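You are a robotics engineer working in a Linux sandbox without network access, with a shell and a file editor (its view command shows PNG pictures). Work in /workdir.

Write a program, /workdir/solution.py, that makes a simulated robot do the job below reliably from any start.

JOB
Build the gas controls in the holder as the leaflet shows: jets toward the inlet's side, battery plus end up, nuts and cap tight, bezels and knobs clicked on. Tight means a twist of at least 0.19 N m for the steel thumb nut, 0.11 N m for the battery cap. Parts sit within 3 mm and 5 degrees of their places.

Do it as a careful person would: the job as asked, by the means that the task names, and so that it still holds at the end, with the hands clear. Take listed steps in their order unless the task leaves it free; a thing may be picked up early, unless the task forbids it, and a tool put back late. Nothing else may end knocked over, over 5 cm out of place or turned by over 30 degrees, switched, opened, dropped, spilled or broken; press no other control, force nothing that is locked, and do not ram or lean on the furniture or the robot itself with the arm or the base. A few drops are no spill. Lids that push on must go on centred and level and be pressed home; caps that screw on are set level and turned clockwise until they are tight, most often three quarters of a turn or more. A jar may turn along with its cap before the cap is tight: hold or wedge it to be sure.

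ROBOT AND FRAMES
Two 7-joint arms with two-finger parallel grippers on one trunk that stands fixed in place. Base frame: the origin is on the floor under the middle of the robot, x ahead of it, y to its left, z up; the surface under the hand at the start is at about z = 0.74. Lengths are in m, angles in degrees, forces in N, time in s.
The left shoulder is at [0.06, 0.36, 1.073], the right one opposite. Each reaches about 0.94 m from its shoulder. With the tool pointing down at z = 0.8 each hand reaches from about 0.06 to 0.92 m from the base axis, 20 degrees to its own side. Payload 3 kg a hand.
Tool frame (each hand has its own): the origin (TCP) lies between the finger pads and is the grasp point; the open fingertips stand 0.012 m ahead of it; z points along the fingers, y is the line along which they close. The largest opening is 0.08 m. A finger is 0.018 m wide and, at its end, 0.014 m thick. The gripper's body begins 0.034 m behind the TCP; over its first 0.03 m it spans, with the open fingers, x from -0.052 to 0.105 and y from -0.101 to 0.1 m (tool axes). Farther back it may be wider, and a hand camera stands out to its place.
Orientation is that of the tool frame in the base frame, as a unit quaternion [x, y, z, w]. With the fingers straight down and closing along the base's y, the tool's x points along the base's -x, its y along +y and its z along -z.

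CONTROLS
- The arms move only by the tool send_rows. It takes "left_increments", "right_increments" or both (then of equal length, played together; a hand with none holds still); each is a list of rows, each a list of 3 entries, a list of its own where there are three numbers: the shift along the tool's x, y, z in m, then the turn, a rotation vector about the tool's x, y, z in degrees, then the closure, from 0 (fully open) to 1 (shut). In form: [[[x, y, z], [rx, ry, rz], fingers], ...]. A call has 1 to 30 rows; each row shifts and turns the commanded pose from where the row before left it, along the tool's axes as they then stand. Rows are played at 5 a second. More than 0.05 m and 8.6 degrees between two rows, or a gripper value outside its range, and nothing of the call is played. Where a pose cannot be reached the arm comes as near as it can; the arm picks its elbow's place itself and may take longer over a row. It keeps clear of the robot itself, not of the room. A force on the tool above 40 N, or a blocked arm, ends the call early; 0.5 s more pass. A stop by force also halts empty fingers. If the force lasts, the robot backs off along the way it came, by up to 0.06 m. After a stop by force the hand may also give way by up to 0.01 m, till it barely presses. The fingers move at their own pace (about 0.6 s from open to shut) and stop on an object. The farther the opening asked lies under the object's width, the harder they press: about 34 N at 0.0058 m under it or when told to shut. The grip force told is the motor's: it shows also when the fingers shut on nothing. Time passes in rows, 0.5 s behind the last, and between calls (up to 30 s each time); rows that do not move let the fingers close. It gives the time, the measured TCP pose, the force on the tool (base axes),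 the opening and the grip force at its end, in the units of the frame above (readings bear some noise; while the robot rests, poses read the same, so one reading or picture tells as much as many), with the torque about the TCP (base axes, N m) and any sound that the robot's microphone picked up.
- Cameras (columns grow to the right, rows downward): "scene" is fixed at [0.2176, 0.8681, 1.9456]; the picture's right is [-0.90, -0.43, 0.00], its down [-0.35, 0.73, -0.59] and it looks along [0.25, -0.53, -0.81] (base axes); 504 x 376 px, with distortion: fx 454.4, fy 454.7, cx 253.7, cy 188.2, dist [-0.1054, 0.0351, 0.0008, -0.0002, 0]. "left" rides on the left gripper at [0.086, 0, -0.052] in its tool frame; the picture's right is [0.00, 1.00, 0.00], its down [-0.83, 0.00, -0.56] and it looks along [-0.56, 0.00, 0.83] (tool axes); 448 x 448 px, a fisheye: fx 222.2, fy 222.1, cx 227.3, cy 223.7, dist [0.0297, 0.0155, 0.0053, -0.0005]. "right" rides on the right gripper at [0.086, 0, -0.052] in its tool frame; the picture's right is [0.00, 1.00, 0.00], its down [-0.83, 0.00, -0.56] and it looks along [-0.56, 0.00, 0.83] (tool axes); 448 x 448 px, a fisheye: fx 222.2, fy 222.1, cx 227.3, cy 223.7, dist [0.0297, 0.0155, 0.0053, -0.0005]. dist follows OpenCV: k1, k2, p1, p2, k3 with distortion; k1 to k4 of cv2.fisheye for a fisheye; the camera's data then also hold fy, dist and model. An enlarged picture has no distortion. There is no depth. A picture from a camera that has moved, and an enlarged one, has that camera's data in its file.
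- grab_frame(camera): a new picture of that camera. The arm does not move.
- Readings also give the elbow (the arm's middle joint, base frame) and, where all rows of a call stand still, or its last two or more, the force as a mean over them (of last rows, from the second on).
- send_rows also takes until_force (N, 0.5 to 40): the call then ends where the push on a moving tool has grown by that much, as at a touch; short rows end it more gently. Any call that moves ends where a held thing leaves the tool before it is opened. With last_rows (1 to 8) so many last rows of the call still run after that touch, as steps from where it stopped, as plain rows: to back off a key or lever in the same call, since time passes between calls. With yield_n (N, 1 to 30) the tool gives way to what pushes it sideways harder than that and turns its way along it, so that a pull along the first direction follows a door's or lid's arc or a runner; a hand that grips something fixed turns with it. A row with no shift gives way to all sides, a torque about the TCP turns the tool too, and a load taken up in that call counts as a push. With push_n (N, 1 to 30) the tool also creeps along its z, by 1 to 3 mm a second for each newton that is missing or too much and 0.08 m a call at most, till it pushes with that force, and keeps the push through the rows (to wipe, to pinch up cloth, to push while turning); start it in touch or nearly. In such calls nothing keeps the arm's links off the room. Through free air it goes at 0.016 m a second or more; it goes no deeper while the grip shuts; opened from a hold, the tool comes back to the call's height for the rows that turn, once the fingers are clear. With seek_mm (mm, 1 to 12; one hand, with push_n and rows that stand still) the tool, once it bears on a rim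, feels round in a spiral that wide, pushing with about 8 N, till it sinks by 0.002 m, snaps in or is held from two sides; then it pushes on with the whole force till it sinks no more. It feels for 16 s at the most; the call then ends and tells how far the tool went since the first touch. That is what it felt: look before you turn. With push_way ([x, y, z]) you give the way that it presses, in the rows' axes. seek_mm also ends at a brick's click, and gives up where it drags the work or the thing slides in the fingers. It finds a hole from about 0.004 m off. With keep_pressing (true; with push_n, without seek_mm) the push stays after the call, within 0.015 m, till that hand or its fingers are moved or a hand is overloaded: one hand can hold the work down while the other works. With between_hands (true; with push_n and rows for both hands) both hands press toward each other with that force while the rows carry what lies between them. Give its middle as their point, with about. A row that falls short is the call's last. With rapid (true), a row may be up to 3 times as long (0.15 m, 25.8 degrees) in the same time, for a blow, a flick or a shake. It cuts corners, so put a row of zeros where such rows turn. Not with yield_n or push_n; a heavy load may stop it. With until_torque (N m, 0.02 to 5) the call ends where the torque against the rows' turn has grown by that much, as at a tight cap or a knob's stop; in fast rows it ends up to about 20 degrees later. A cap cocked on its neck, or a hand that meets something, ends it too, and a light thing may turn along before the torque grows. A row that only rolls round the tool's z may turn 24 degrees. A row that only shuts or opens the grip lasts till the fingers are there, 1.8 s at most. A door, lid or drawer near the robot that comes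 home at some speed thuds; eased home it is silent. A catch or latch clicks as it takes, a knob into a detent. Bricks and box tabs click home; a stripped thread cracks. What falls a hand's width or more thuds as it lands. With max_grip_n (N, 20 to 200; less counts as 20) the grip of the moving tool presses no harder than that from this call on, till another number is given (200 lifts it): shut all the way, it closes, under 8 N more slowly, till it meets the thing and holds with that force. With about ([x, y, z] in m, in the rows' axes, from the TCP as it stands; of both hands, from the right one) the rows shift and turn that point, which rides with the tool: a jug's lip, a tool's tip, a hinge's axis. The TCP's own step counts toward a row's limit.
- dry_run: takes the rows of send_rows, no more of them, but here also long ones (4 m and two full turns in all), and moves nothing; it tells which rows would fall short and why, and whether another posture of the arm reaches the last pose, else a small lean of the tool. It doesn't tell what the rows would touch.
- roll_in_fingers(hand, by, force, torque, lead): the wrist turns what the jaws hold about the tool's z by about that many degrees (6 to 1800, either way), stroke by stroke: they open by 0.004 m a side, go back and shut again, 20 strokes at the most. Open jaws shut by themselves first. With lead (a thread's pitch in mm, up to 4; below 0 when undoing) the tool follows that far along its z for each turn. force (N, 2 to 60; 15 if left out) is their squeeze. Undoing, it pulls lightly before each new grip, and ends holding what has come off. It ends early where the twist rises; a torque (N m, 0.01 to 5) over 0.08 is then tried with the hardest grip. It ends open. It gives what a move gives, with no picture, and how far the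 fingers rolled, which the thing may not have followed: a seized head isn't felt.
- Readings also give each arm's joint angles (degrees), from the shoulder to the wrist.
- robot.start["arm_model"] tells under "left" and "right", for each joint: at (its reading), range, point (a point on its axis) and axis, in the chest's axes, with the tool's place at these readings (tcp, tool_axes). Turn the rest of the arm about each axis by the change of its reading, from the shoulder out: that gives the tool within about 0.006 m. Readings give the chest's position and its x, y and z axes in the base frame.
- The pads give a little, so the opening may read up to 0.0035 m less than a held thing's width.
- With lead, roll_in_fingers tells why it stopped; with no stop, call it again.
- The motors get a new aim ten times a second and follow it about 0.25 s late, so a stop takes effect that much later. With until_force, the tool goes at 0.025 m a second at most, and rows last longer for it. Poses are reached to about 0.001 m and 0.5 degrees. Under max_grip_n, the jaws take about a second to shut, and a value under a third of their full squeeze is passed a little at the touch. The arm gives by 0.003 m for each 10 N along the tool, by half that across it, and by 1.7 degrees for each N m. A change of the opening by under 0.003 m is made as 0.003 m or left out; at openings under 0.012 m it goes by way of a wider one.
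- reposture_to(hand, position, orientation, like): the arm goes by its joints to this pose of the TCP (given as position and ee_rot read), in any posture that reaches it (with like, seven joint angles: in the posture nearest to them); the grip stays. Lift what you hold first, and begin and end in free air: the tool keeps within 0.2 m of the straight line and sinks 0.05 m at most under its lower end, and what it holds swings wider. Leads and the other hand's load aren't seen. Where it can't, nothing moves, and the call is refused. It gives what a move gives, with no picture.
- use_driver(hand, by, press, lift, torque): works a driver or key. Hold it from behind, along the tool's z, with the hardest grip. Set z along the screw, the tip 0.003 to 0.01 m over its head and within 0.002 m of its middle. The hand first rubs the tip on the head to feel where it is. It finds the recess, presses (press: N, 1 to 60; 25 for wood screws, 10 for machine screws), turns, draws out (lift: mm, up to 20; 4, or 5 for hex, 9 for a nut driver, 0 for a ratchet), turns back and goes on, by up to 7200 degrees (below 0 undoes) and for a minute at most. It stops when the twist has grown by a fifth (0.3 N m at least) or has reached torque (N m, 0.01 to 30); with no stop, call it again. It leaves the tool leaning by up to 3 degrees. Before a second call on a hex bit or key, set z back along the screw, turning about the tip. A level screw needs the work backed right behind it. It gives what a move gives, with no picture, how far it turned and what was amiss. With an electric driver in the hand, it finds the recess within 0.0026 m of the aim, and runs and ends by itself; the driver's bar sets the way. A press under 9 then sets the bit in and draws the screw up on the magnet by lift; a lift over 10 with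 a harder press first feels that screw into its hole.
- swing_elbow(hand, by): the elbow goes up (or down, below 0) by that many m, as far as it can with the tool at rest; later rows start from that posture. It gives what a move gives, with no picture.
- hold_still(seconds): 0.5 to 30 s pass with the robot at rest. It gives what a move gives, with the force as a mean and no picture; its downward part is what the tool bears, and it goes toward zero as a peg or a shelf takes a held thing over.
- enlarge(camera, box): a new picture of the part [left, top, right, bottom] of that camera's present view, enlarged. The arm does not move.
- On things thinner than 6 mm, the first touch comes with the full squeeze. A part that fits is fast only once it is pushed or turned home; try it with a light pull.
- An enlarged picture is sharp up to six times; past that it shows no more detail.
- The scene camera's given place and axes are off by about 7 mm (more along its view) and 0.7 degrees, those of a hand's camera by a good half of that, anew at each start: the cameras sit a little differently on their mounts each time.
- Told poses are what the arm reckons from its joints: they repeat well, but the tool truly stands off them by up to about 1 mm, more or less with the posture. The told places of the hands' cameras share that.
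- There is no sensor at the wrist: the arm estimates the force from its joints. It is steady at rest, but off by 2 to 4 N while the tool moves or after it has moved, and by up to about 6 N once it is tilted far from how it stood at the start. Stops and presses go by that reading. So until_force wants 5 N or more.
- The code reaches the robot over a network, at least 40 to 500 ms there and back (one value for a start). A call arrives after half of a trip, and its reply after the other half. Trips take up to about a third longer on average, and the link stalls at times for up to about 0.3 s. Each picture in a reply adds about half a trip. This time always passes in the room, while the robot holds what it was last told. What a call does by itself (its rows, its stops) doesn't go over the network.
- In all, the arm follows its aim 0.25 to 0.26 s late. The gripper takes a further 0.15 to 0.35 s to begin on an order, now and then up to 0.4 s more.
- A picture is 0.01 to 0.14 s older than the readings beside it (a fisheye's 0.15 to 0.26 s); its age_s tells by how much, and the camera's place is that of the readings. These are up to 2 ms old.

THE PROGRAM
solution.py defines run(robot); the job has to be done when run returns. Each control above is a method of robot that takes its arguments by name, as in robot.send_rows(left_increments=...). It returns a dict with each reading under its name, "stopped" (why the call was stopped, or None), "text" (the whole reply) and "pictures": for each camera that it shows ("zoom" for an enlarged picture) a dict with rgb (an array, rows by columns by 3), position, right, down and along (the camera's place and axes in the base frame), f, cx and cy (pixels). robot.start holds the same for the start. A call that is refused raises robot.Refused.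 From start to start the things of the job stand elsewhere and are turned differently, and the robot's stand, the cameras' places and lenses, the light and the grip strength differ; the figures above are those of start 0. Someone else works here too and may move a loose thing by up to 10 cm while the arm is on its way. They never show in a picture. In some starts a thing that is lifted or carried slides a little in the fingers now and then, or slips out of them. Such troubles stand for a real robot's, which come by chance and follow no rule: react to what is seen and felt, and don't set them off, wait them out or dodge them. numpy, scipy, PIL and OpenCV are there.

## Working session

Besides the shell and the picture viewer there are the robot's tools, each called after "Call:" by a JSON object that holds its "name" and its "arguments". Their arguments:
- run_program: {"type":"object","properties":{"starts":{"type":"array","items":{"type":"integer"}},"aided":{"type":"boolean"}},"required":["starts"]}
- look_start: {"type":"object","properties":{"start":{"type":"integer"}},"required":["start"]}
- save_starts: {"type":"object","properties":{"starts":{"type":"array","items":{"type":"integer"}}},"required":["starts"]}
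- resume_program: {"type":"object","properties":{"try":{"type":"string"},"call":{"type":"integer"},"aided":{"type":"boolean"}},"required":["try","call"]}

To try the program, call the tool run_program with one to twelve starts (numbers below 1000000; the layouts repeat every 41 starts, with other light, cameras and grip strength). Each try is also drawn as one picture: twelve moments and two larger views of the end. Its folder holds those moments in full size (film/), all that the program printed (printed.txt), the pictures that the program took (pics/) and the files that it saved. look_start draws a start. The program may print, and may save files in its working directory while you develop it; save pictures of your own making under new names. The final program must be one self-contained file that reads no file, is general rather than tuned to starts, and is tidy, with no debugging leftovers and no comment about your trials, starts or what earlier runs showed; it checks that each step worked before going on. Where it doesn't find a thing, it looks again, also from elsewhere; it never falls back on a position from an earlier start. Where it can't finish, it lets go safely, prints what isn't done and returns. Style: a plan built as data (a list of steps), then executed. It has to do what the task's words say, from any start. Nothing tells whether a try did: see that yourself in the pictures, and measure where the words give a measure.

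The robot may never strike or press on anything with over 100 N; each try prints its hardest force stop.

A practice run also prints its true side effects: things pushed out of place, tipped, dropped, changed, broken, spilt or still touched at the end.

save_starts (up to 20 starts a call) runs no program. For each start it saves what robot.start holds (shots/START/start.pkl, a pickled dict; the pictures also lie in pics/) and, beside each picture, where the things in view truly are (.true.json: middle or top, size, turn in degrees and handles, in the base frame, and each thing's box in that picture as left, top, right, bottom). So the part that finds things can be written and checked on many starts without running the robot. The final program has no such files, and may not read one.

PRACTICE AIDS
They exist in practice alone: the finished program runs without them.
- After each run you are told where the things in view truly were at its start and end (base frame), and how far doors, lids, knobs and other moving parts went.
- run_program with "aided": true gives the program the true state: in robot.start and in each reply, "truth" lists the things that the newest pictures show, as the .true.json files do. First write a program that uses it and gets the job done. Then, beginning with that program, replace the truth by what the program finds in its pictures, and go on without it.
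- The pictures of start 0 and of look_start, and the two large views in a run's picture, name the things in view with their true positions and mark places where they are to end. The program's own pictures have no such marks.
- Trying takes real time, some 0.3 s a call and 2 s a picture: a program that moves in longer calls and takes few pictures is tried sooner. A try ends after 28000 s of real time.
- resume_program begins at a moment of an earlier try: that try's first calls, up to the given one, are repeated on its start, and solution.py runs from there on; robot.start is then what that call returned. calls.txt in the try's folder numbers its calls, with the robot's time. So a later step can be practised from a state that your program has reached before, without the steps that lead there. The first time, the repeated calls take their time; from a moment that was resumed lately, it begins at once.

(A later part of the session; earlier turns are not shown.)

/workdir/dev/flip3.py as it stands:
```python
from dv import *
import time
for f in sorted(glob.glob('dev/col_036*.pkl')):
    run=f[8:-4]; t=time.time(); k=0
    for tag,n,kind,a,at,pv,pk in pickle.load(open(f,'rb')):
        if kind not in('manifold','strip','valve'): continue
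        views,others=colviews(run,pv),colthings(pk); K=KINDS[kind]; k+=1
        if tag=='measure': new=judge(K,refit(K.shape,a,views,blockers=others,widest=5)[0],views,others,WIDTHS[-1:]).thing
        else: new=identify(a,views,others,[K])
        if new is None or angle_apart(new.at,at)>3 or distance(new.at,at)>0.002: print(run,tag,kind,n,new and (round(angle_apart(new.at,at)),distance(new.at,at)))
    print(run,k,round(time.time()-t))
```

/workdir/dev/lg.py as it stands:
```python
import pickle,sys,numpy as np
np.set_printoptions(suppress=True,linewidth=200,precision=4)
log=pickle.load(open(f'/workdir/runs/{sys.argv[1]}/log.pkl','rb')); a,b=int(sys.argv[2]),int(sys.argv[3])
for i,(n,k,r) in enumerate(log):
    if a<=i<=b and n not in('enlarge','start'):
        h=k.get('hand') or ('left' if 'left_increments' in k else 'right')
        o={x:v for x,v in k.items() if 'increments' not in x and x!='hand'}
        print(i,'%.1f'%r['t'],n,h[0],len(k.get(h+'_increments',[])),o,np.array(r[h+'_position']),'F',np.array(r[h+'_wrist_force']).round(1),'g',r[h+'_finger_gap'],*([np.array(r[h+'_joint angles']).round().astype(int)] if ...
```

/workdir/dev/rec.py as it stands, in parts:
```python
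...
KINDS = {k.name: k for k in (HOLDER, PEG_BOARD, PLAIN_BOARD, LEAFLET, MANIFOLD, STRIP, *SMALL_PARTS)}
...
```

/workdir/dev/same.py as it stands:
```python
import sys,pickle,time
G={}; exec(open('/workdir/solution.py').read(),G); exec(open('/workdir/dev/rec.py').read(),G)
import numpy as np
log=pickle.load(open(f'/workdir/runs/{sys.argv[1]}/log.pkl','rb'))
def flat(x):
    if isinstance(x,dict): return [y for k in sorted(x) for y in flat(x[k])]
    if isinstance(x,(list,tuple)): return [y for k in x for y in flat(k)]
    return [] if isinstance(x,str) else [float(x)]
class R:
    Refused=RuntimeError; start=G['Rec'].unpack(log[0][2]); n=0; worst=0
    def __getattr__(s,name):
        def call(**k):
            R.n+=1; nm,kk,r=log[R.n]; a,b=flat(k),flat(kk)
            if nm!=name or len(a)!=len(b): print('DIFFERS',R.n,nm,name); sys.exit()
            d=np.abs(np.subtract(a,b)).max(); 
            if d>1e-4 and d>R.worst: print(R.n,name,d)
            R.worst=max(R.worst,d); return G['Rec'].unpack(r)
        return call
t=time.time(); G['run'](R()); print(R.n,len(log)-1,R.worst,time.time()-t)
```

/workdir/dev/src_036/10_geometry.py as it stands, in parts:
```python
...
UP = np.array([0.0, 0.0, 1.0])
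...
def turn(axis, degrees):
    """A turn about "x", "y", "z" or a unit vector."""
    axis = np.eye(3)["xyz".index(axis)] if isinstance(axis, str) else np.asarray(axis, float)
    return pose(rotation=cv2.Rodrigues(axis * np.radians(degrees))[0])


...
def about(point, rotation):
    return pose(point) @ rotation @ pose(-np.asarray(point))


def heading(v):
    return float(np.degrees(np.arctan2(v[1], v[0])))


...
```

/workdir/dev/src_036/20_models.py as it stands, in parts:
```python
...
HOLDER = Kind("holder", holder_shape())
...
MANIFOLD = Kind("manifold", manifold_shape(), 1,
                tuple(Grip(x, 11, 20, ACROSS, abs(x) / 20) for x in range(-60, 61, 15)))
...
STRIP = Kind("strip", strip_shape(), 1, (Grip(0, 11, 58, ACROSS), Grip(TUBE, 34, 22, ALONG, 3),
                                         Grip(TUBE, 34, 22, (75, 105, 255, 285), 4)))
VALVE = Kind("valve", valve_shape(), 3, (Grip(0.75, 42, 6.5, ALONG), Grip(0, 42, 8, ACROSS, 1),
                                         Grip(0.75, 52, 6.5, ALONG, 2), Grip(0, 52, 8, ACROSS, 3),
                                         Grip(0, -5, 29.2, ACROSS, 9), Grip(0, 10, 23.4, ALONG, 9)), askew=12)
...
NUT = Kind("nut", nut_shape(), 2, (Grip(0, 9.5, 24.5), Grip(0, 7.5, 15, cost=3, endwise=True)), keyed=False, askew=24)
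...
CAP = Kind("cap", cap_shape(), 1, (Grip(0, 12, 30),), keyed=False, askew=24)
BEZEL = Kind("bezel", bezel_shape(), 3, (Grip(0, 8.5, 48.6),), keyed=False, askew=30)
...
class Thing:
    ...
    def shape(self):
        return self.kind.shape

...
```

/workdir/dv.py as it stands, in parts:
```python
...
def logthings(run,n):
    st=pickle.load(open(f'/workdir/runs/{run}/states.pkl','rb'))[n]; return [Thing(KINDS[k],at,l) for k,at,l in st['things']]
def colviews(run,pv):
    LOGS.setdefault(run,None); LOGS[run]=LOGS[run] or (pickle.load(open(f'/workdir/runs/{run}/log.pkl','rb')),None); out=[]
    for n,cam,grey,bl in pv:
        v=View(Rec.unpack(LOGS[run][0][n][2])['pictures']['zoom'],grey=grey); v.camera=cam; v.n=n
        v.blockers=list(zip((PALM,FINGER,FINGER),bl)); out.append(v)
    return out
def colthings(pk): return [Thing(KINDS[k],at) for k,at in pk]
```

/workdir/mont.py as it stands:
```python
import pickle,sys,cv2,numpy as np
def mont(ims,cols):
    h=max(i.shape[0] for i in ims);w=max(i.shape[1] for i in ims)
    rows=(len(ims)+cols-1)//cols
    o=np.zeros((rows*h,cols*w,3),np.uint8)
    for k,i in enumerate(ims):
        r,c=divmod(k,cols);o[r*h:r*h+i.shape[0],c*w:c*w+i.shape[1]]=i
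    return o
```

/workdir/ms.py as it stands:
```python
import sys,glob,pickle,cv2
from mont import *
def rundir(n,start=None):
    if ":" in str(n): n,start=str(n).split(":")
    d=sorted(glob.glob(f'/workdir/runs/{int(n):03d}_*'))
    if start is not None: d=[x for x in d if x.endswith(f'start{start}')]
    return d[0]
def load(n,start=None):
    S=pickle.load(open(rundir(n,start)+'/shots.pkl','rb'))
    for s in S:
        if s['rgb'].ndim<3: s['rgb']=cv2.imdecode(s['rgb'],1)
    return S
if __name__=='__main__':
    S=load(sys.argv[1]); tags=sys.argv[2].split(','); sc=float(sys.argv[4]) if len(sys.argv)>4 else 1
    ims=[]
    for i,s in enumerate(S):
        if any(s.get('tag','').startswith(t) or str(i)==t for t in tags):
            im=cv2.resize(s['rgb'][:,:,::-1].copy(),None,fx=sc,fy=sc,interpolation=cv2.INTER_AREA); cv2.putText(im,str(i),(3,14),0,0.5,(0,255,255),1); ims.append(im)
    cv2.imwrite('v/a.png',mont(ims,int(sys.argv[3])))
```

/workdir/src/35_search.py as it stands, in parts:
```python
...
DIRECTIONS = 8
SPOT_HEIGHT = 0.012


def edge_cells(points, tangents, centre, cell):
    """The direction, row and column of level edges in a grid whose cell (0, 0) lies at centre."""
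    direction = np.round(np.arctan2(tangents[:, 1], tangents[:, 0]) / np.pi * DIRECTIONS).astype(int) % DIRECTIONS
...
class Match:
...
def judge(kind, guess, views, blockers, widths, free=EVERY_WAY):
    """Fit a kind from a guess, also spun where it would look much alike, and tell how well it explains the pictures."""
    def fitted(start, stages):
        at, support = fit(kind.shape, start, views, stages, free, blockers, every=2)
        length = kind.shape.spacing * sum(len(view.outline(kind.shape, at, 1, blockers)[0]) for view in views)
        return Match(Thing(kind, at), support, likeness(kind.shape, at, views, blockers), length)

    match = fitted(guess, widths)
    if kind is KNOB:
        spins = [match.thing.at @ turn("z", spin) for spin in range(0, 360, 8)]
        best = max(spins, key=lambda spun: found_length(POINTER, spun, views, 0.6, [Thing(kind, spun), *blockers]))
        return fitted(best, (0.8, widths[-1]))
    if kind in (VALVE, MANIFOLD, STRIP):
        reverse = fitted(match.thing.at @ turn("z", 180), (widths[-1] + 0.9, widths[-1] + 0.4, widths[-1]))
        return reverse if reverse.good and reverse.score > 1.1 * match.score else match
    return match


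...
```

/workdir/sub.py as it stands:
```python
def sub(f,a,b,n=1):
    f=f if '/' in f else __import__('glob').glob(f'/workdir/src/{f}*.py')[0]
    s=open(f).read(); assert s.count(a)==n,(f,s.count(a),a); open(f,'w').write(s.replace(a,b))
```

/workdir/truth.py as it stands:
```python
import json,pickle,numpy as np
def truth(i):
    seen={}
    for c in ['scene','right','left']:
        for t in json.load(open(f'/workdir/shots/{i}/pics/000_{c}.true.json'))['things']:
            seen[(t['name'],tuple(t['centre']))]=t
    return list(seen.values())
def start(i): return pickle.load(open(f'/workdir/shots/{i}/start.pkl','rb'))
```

```bash
cd /workdir && ls runs/036_start99; grep -n -i "board" runs/036_start99/*.txt | cut -c1-260 | head; ./py - <<'E'
from dv import *
st=pickle.load(open('/workdir/runs/036_start99/states.pkl','rb'))
for n in (min(st),max(st)):
    for t in logthings('036_start99',n):
        if 'board' in t.kind.name or t.kind is HOLDER: print(n,t.kind.name,t.middle,heading(t.at[:3,0]))
E
./py dev/lg.py 036_start82 703 711
```

```text
calls.txt
film
film.png
full.txt
log.pkl
o_0133_m0.jpg
o_0133_m1.jpg
o_0141_l0.jpg
o_0149_m0.jpg
o_0149_m1.jpg
o_0157_a0.jpg
o_0157_a1.jpg
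o_0157_a2.jpg
o_0157_a3.jpg
o_0161_m0.jpg
o_0161_m1.jpg
o_0169_l0.jpg
o_0169_l1.jpg
o_0172_l0.jpg
o_0172_l1.jpg
o_0183_m0.jpg
o_0183_m1.jpg
o_0187_a0.jpg
o_0187_a1.jpg
o_0191_m0.jpg
o_0191_m1.jpg
o_0199_l0.jpg
o_0210_m0.jpg
o_0210_m1.jpg
o_0214_a0.jpg
o_0214_a1.jpg
o_0218_m0.jpg
o_0218_m1.jpg
o_0226_l0.jpg
o_0237_m0.jpg
o_0237_m1.jpg
o_0244_a0.jpg
o_0244_a1.jpg
o_0250_m0.jpg
o_0250_m1.jpg
o_0258_l0.jpg
o_0269_m0.jpg
o_0269_m1.jpg
o_0277_a0.jpg
o_0277_a1.jpg
o_0281_m0.jpg
o_0281_m1.jpg
o_0289_l0.jpg
o_0301_m0.jpg
o_0301_m1.jpg
o_0306_a0.jpg
o_0306_a1.jpg
o_0310_m0.jpg
o_0310_m1.jpg
o_0318_l0.jpg
o_0330_m0.jpg
o_0330_m1.jpg
o_0338_a0.jpg
o_0338_a1.jpg
o_0338_a2.jpg
o_0338_a3.jpg
o_0342_m0.jpg
o_0342_m1.jpg
o_0351_l0.jpg
o_0351_l1.jpg
o_0351_l2.jpg
o_0355_l0.jpg
o_0355_l1.jpg
o_0355_l2.jpg
o_0366_m0.jpg
o_0366_m1.jpg
o_0370_a0.jpg
o_0370_a1.jpg
o_0374_m0.jpg
o_0374_m1.jpg
o_0382_l0.jpg
o_0401_a0.jpg
o_0401_a1.jpg
o_0405_m0.jpg
o_0405_m1.jpg
o_0413_l0.jpg
o_0432_m0.jpg
o_0432_m1.jpg
o_0440_l0.jpg
o_0448_m0.jpg
o_0448_m1.jpg
o_0454_a0.jpg
o_0454_a1.jpg
o_0458_m0.jpg
o_0458_m1.jpg
o_0466_l0.jpg
o_0477_m0.jpg
o_0477_m1.jpg
o_0484_a0.jpg
o_0484_a1.jpg
o_0488_m0.jpg
o_0488_m1.jpg
o_0496_l0.jpg
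o_0511_a0.jpg
o_0511_a1.jpg
o_0516_m0.jpg
o_0516_m1.jpg
o_0525_l0.jpg
o_0544_m0.jpg
o_0544_m1.jpg
o_0552_l0.jpg
o_0560_m0.jpg
o_0560_m1.jpg
o_0568_a0.jpg
o_0568_a1.jpg
o_0572_m0.jpg
o_0572_m1.jpg
o_0580_l0.jpg
o_0599_m0.jpg
o_0599_m1.jpg
o_0608_l0.jpg
o_0616_m0.jpg
o_0616_m1.jpg
o_0620_a0.jpg
o_0620_a1.jpg
o_0624_m0.jpg
o_0624_m1.jpg
o_0632_l0.jpg
o_0654_a0.jpg
o_0654_a1.jpg
o_0658_m0.jpg
o_0658_m1.jpg
o_0666_l0.jpg
o_0684_a0.jpg
o_0684_a1.jpg
o_0688_m0.jpg
o_0688_m1.jpg
o_0709_a0.jpg
o_0709_a1.jpg
o_0713_m0.jpg
o_0713_m1.jpg
o_0722_l0.jpg
o_0740_m0.jpg
o_0740_m1.jpg
o_0748_l0.jpg
o_0756_m0.jpg
o_0756_m1.jpg
o_0760_a0.jpg
o_0760_a1.jpg
o_0766_m0.jpg
o_0766_m1.jpg
o_0774_l0.jpg
pics
printed.txt
solution.py
states.pkl
runs/036_start99/full.txt:6:board with pegs [0.6822 0.2616 0.7526] tilt 0 yaw -110
runs/036_start99/full.txt:7:plain board [ 0.7046 -0.3987  0.7456] tilt 0 yaw -90
128 holder [ 0.6397 -0.0636  0.7599] -89.97905422497703
128 board with pegs [0.6822 0.2616 0.7526] -109.89159305335107
128 plain board [ 0.7046 -0.3987  0.7456] -89.92941026650733
788 holder [ 0.639  -0.0639  0.7622] -90.04569142964102
788 board with pegs [0.6822 0.2616 0.7526] -109.89159305335107
788 plain board [ 0.7046 -0.3987  0.7456] -89.92941026650733
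703 2194.5 send_rows r 5 {} [0.6386 0.1916 0.899 ] F [ 1.8  3.1 -0.3] g 0.0152  
704 2195.8 send_rows r 2 {'until_force': 9} [0.6379 0.1916 0.8954] F [1.8 2.8 0.5] g 0.0152  
705 2197.4 send_rows r 3 {'until_force': 9} [0.638  0.1922 0.891 ] F [1.6 2.4 0.9] g 0.0152  
706 2198.7 send_rows r 2 {'until_force': 9} [0.6373 0.1916 0.8881] F [2.3 2.4 0. ] g 0.0152  
707 2200.1 send_rows r 2 {'until_force': 9} [0.638  0.1923 0.8866] F [2.6 2.3 0. ] g 0.0152  
708 2205.5 send_rows r 22 {'until_force': 20} [0.6382 0.1926 0.876 ] F [-0.2  1.2 16.3] g 0.0152  
709 2209.9 send_rows r 22 {'until_force': 28} [0.6395 0.1935 0.8752] F [0.1 2.  3.4] g 0.0152 stopped in row 18 (right hand): the force on the tool passed its limit at 41 N (the readings are from after the stop); the commanded pose is now the measured one 
710 2212.2 send_rows r 7 {} [0.6376 0.1916 0.913 ] F [ 0.3  3.  -1.3] g 0.0152  
711 2214.7 send_rows r 7 {} [0.7092 0.0707 0.9709] F [ 0.5  3.  -0.8] g 0.0152  
```

```bash
cd /workdir && cat truth.py | head -30; ./py - <<'E'
import json,glob
for s in (17,99):
  for f in glob.glob(f'/workdir/shots/{s}/pics/*scene*.true.json'):
    d=json.load(open(f)); d=d if isinstance(d,list) else d.get('things',d)
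    for t in d:
        if 'board' in str(t.get('name','')) : print(s,t)
E
ls shots | tr '\n' ' '
```

```text
import json,pickle,numpy as np
def truth(i):
    seen={}
    for c in ['scene','right','left']:
        for t in json.load(open(f'/workdir/shots/{i}/pics/000_{c}.true.json'))['things']:
            seen[(t['name'],tuple(t['centre']))]=t
    return list(seen.values())
def start(i): return pickle.load(open(f'/workdir/shots/{i}/start.pkl','rb'))
0 1 10 11 12 13 14 15 16 17 18 19 2 20 21 22 23 24 25 26 27 28 29 3 4 5 6 7 8 9 
```

View /workdir/runs/036_start99/film.png

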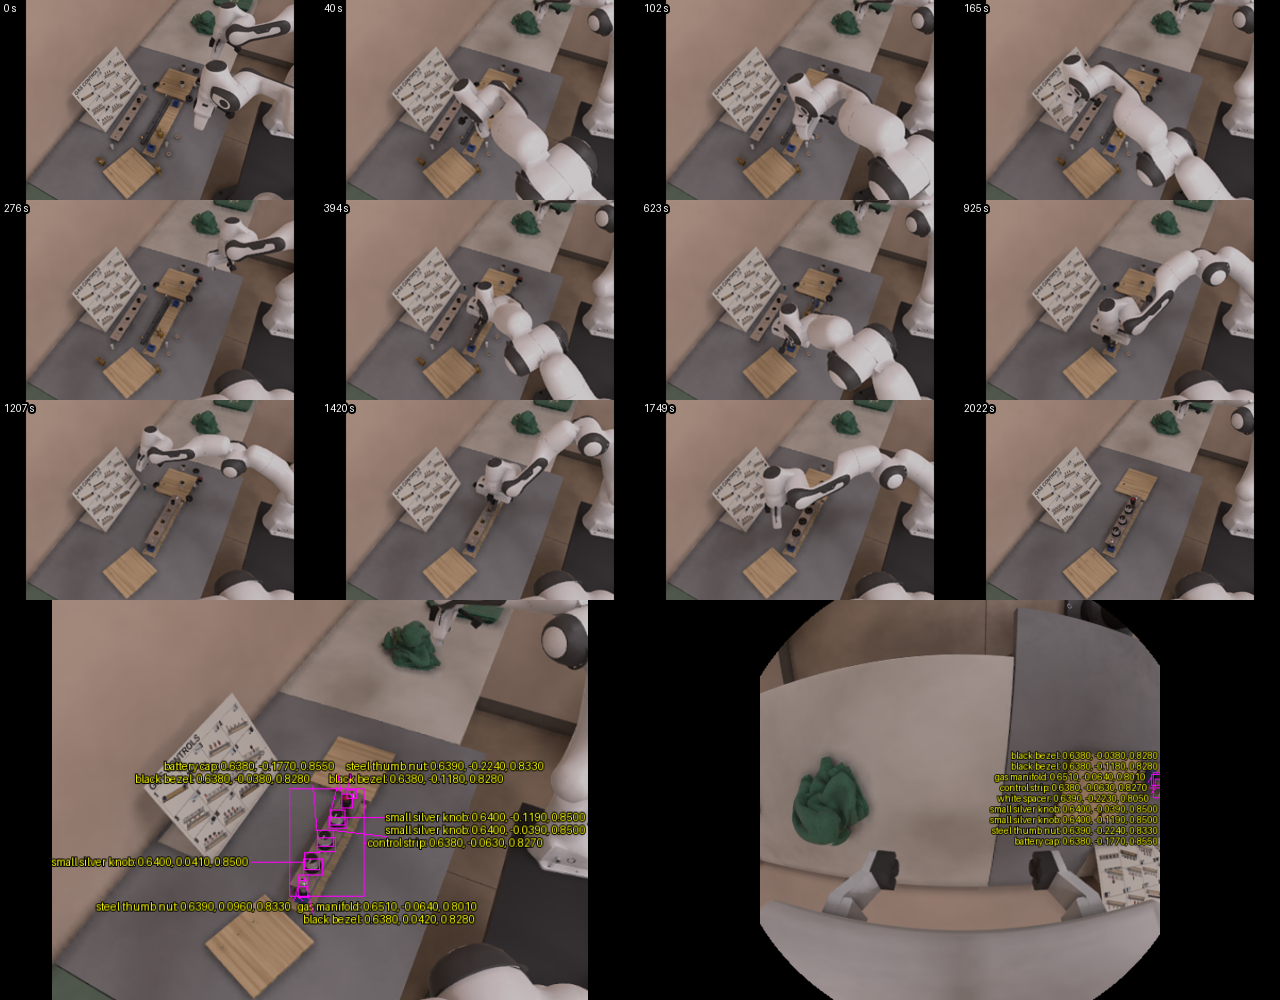

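```bash
cd /workdir && ./py - <<'E'
from truth import truth
for s in range(30):
    print(s,[(t['name'],t['centre']) for t in truth(s) if 'board' in t['name']])
E
ls runs/036_start99/film runs/036_start99/pics | head -30
```

```text
0 []
1 []
2 []
3 []
4 []
5 []
6 []
7 []
8 []
9 []
10 []
11 []
12 []
13 []
14 []
15 []
16 []
17 []
18 []
19 []
20 []
21 []
22 []
23 []
24 []
25 []
26 []
27 []
28 []
29 []
runs/036_start99/film:
00_0s.png
01_40s.png
02_102s.png
03_165s.png
04_276s.png
05_394s.png
06_623s.png
07_925s.png
08_1207s.png
09_1420s.png
10_1749s.png
11_2022s.png

runs/036_start99/pics:
000_left.json
000_left.png
000_right.json
000_right.png
000_scene.json
000_scene.png
006_zoom.json
006_zoom.png
009_zoom.json
009_zoom.png
011_zoom.json
011_zoom.png
014_zoom.json
014_zoom.png
016_zoom.json
```

View /workdir/shots/17/pics/000_left.png

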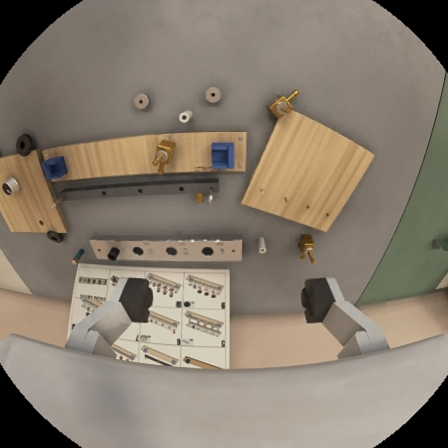

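```bash
cd /workdir && cat > dev/flip4.py <<'E'
from dv import *
R={}
for f in sorted(glob.glob('dev/col_036*.pkl')):
    run=f[8:-4]
    for tag,n,kind,a,at,pv,pk in pickle.load(open(f,'rb')):
        if kind not in('nut','battery','cap','bezel','knob'): continue
        views,others=colviews(run,pv),colthings(pk); K=KINDS[kind]
        m=judge(K,at,views,others,(0.6,0.35))
        r=judge(K,at@about(K.shape.middle,turn('x',180)),views,others,(1.25,0.75,0.35))
        R.setdefault(kind,[]).append((round(r.score/m.score,2),round(m.thing.tilt),run[-2:],n,round(m.support,2),round(r.support,2)))
for k,v in R.items(): print(k,len(v),sorted(v)[::-1][:6])
E
./py dev/flip4.py
```

```text
nut 24 [(0.48, 1, '85', 141, 0.76, 0.46), (0.46, 1, '85', 66, 0.62, 0.39), (0.45, 1, '90', 141, 0.86, 0.49), (0.42, 2, '96', 148, 0.91, 0.49), (0.41, 1, '95', 147, 0.85, 0.45), (0.4, 1, '90', 71, 0.66, 0.38)]
battery 10 [(0.32, 1, '90', 119, 0.58, 0.62), (0.28, 1, '89', 116, 0.71, 0.66), (0.28, 0, '82', 93, 0.7, 0.64), (0.27, 1, '97', 98, 0.58, 0.52), (0.27, 1, '96', 101, 0.76, 0.71), (0.27, 1, '84', 99, 0.59, 0.54)]
bezel 28 [(0.74, 1, '95', 117, 0.59, 0.49), (0.74, 0, '96', 118, 0.51, 0.43), (0.73, 16, '82', 94, 0.58, 0.47), (0.72, 0, '89', 176, 0.64, 0.54), (0.71, 1, '89', 192, 0.69, 0.54), (0.69, 1, '96', 100, 0.6, 0.48)]
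knob 24 [(0.28, 23, '95', 95, 0.61, 0.4), (0.16, 0, '96', 99, 0.61, 0.34), (0.15, 0, '96', 110, 0.69, 0.39), (0.14, 24, '90', 109, 0.58, 0.3), (0.14, 0, '85', 110, 0.64, 0.36), (0.13, 0, '90', 101, 0.58, 0.32)]
cap 8 [(0.38, 0, '97', 109, 0.72, 0.51), (0.35, 1, '95', 107, 0.68, 0.46), (0.33, 0, '90', 110, 0.66, 0.44), (0.3, 0, '96', 89, 0.7, 0.43), (0.3, 0, '89', 136, 0.67, 0.41), (0.29, 1, '82', 104, 0.68, 0.44)]
```

```bash
cd /workdir && cat > /tmp/e.py <<'E'
from sub import sub
sub('35','''    if kind in (VALVE, MANIFOLD, STRIP):
        reverse = fitted(match.thing.at @ turn("z", 180), (widths[-1] + 0.9, widths[-1] + 0.4, widths[-1]))
''','''    if kind in HALF_TURNS:
        half_turn = about(kind.shape.middle * UP, turn(HALF_TURNS[kind], 180))
        reverse = fitted(match.thing.at @ half_turn, np.add((0.9, 0.4, 0), widths[-1]))
''')
sub('35','''SPOT_HEIGHT = 0.012
''','''SPOT_HEIGHT = 0.012

# The kinds that look much the same after half a turn about this axis.
HALF_TURNS = {MANIFOLD: "z", STRIP: "z", VALVE: "z", NUT: "x", CAP: "x", BEZEL: "x"}
''')
sub('35','''also spun where it would look much alike, and''','''also turned to where it looks alike, and''')
E
./py /tmp/e.py; grep -n -A8 "^def swing\|^def about" src/10_geometry.py; cat mkgo | head -70
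```

```text
69:def swing(a, b):
70-    """The least turn that takes direction a to direction b."""
71-    axis = np.cross(a, b)
72-    if np.linalg.norm(axis) < 1e-9:
73-        axis = np.cross(a, (0.6, 0.8, 0.1))
74-    return turn(unit(axis), angle_between(a, b))
75-
76-
77:def about(point, rotation):
78-    return pose(point) @ rotation @ pose(-np.asarray(point))
79-
80-
81-def heading(v):
82-    return float(np.degrees(np.arctan2(v[1], v[0])))
83-
84-
85-def wrap(degrees):
#!/bin/bash
# [DROP=p SEED=n] mkgo [RESUME tuple] [UPTO] [MORE]
cd /workdir; echo -e "\nRESUME = ${1:-None}; UPTO = ${2:-99}; MORE = ${3:-0}; DROP = ${DROP:-0}; SEED = ${SEED:-0}" > dev/_cfg.py; ./build dev/rec.py dev/trace.py dev/_cfg.py dev/exp.py dev/go.py
```

```bash
cd /workdir && sed -i "s/if kind not in('manifold','strip','valve'): continue/if kind not in('nut','cap','bezel'): continue/; s/angle_apart(new.at,at)>3/angle_between(new.at[:3,2],at[:3,2])>3/" dev/flip3.py && ./py dev/flip3.py && ./final && cp solution.py dev/solution_037_clean.py && awk 'length>120' solution.py | wc -l && (./py dev/same.py 036_start84 > /tmp/s1.txt 2>&1 &) && sleep 3 && ./mkgo && tail -5 solution.py
```

```text
036_start82 6 3
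036_start84 6 2
036_start85 10 5
036_start89 8 3
036_start90 8 3
036_start95 8 3
036_start96 8 3
036_start97 6 2
2325 solution.py
0
2565 solution.py
                trace('mark', b)
        b.withdraw()
    except Exception: traceback.print_exc(file=sys.stdout); traceback.print_exc(limit=-1, file=out)
    sys.stdout = out
    print('built', len(b.built), 'real %.0f' % (time.time() - robot.t0), '; '.join(t for t in DEV['troubles'] if 'test drop' not in t)); robot.save()
```

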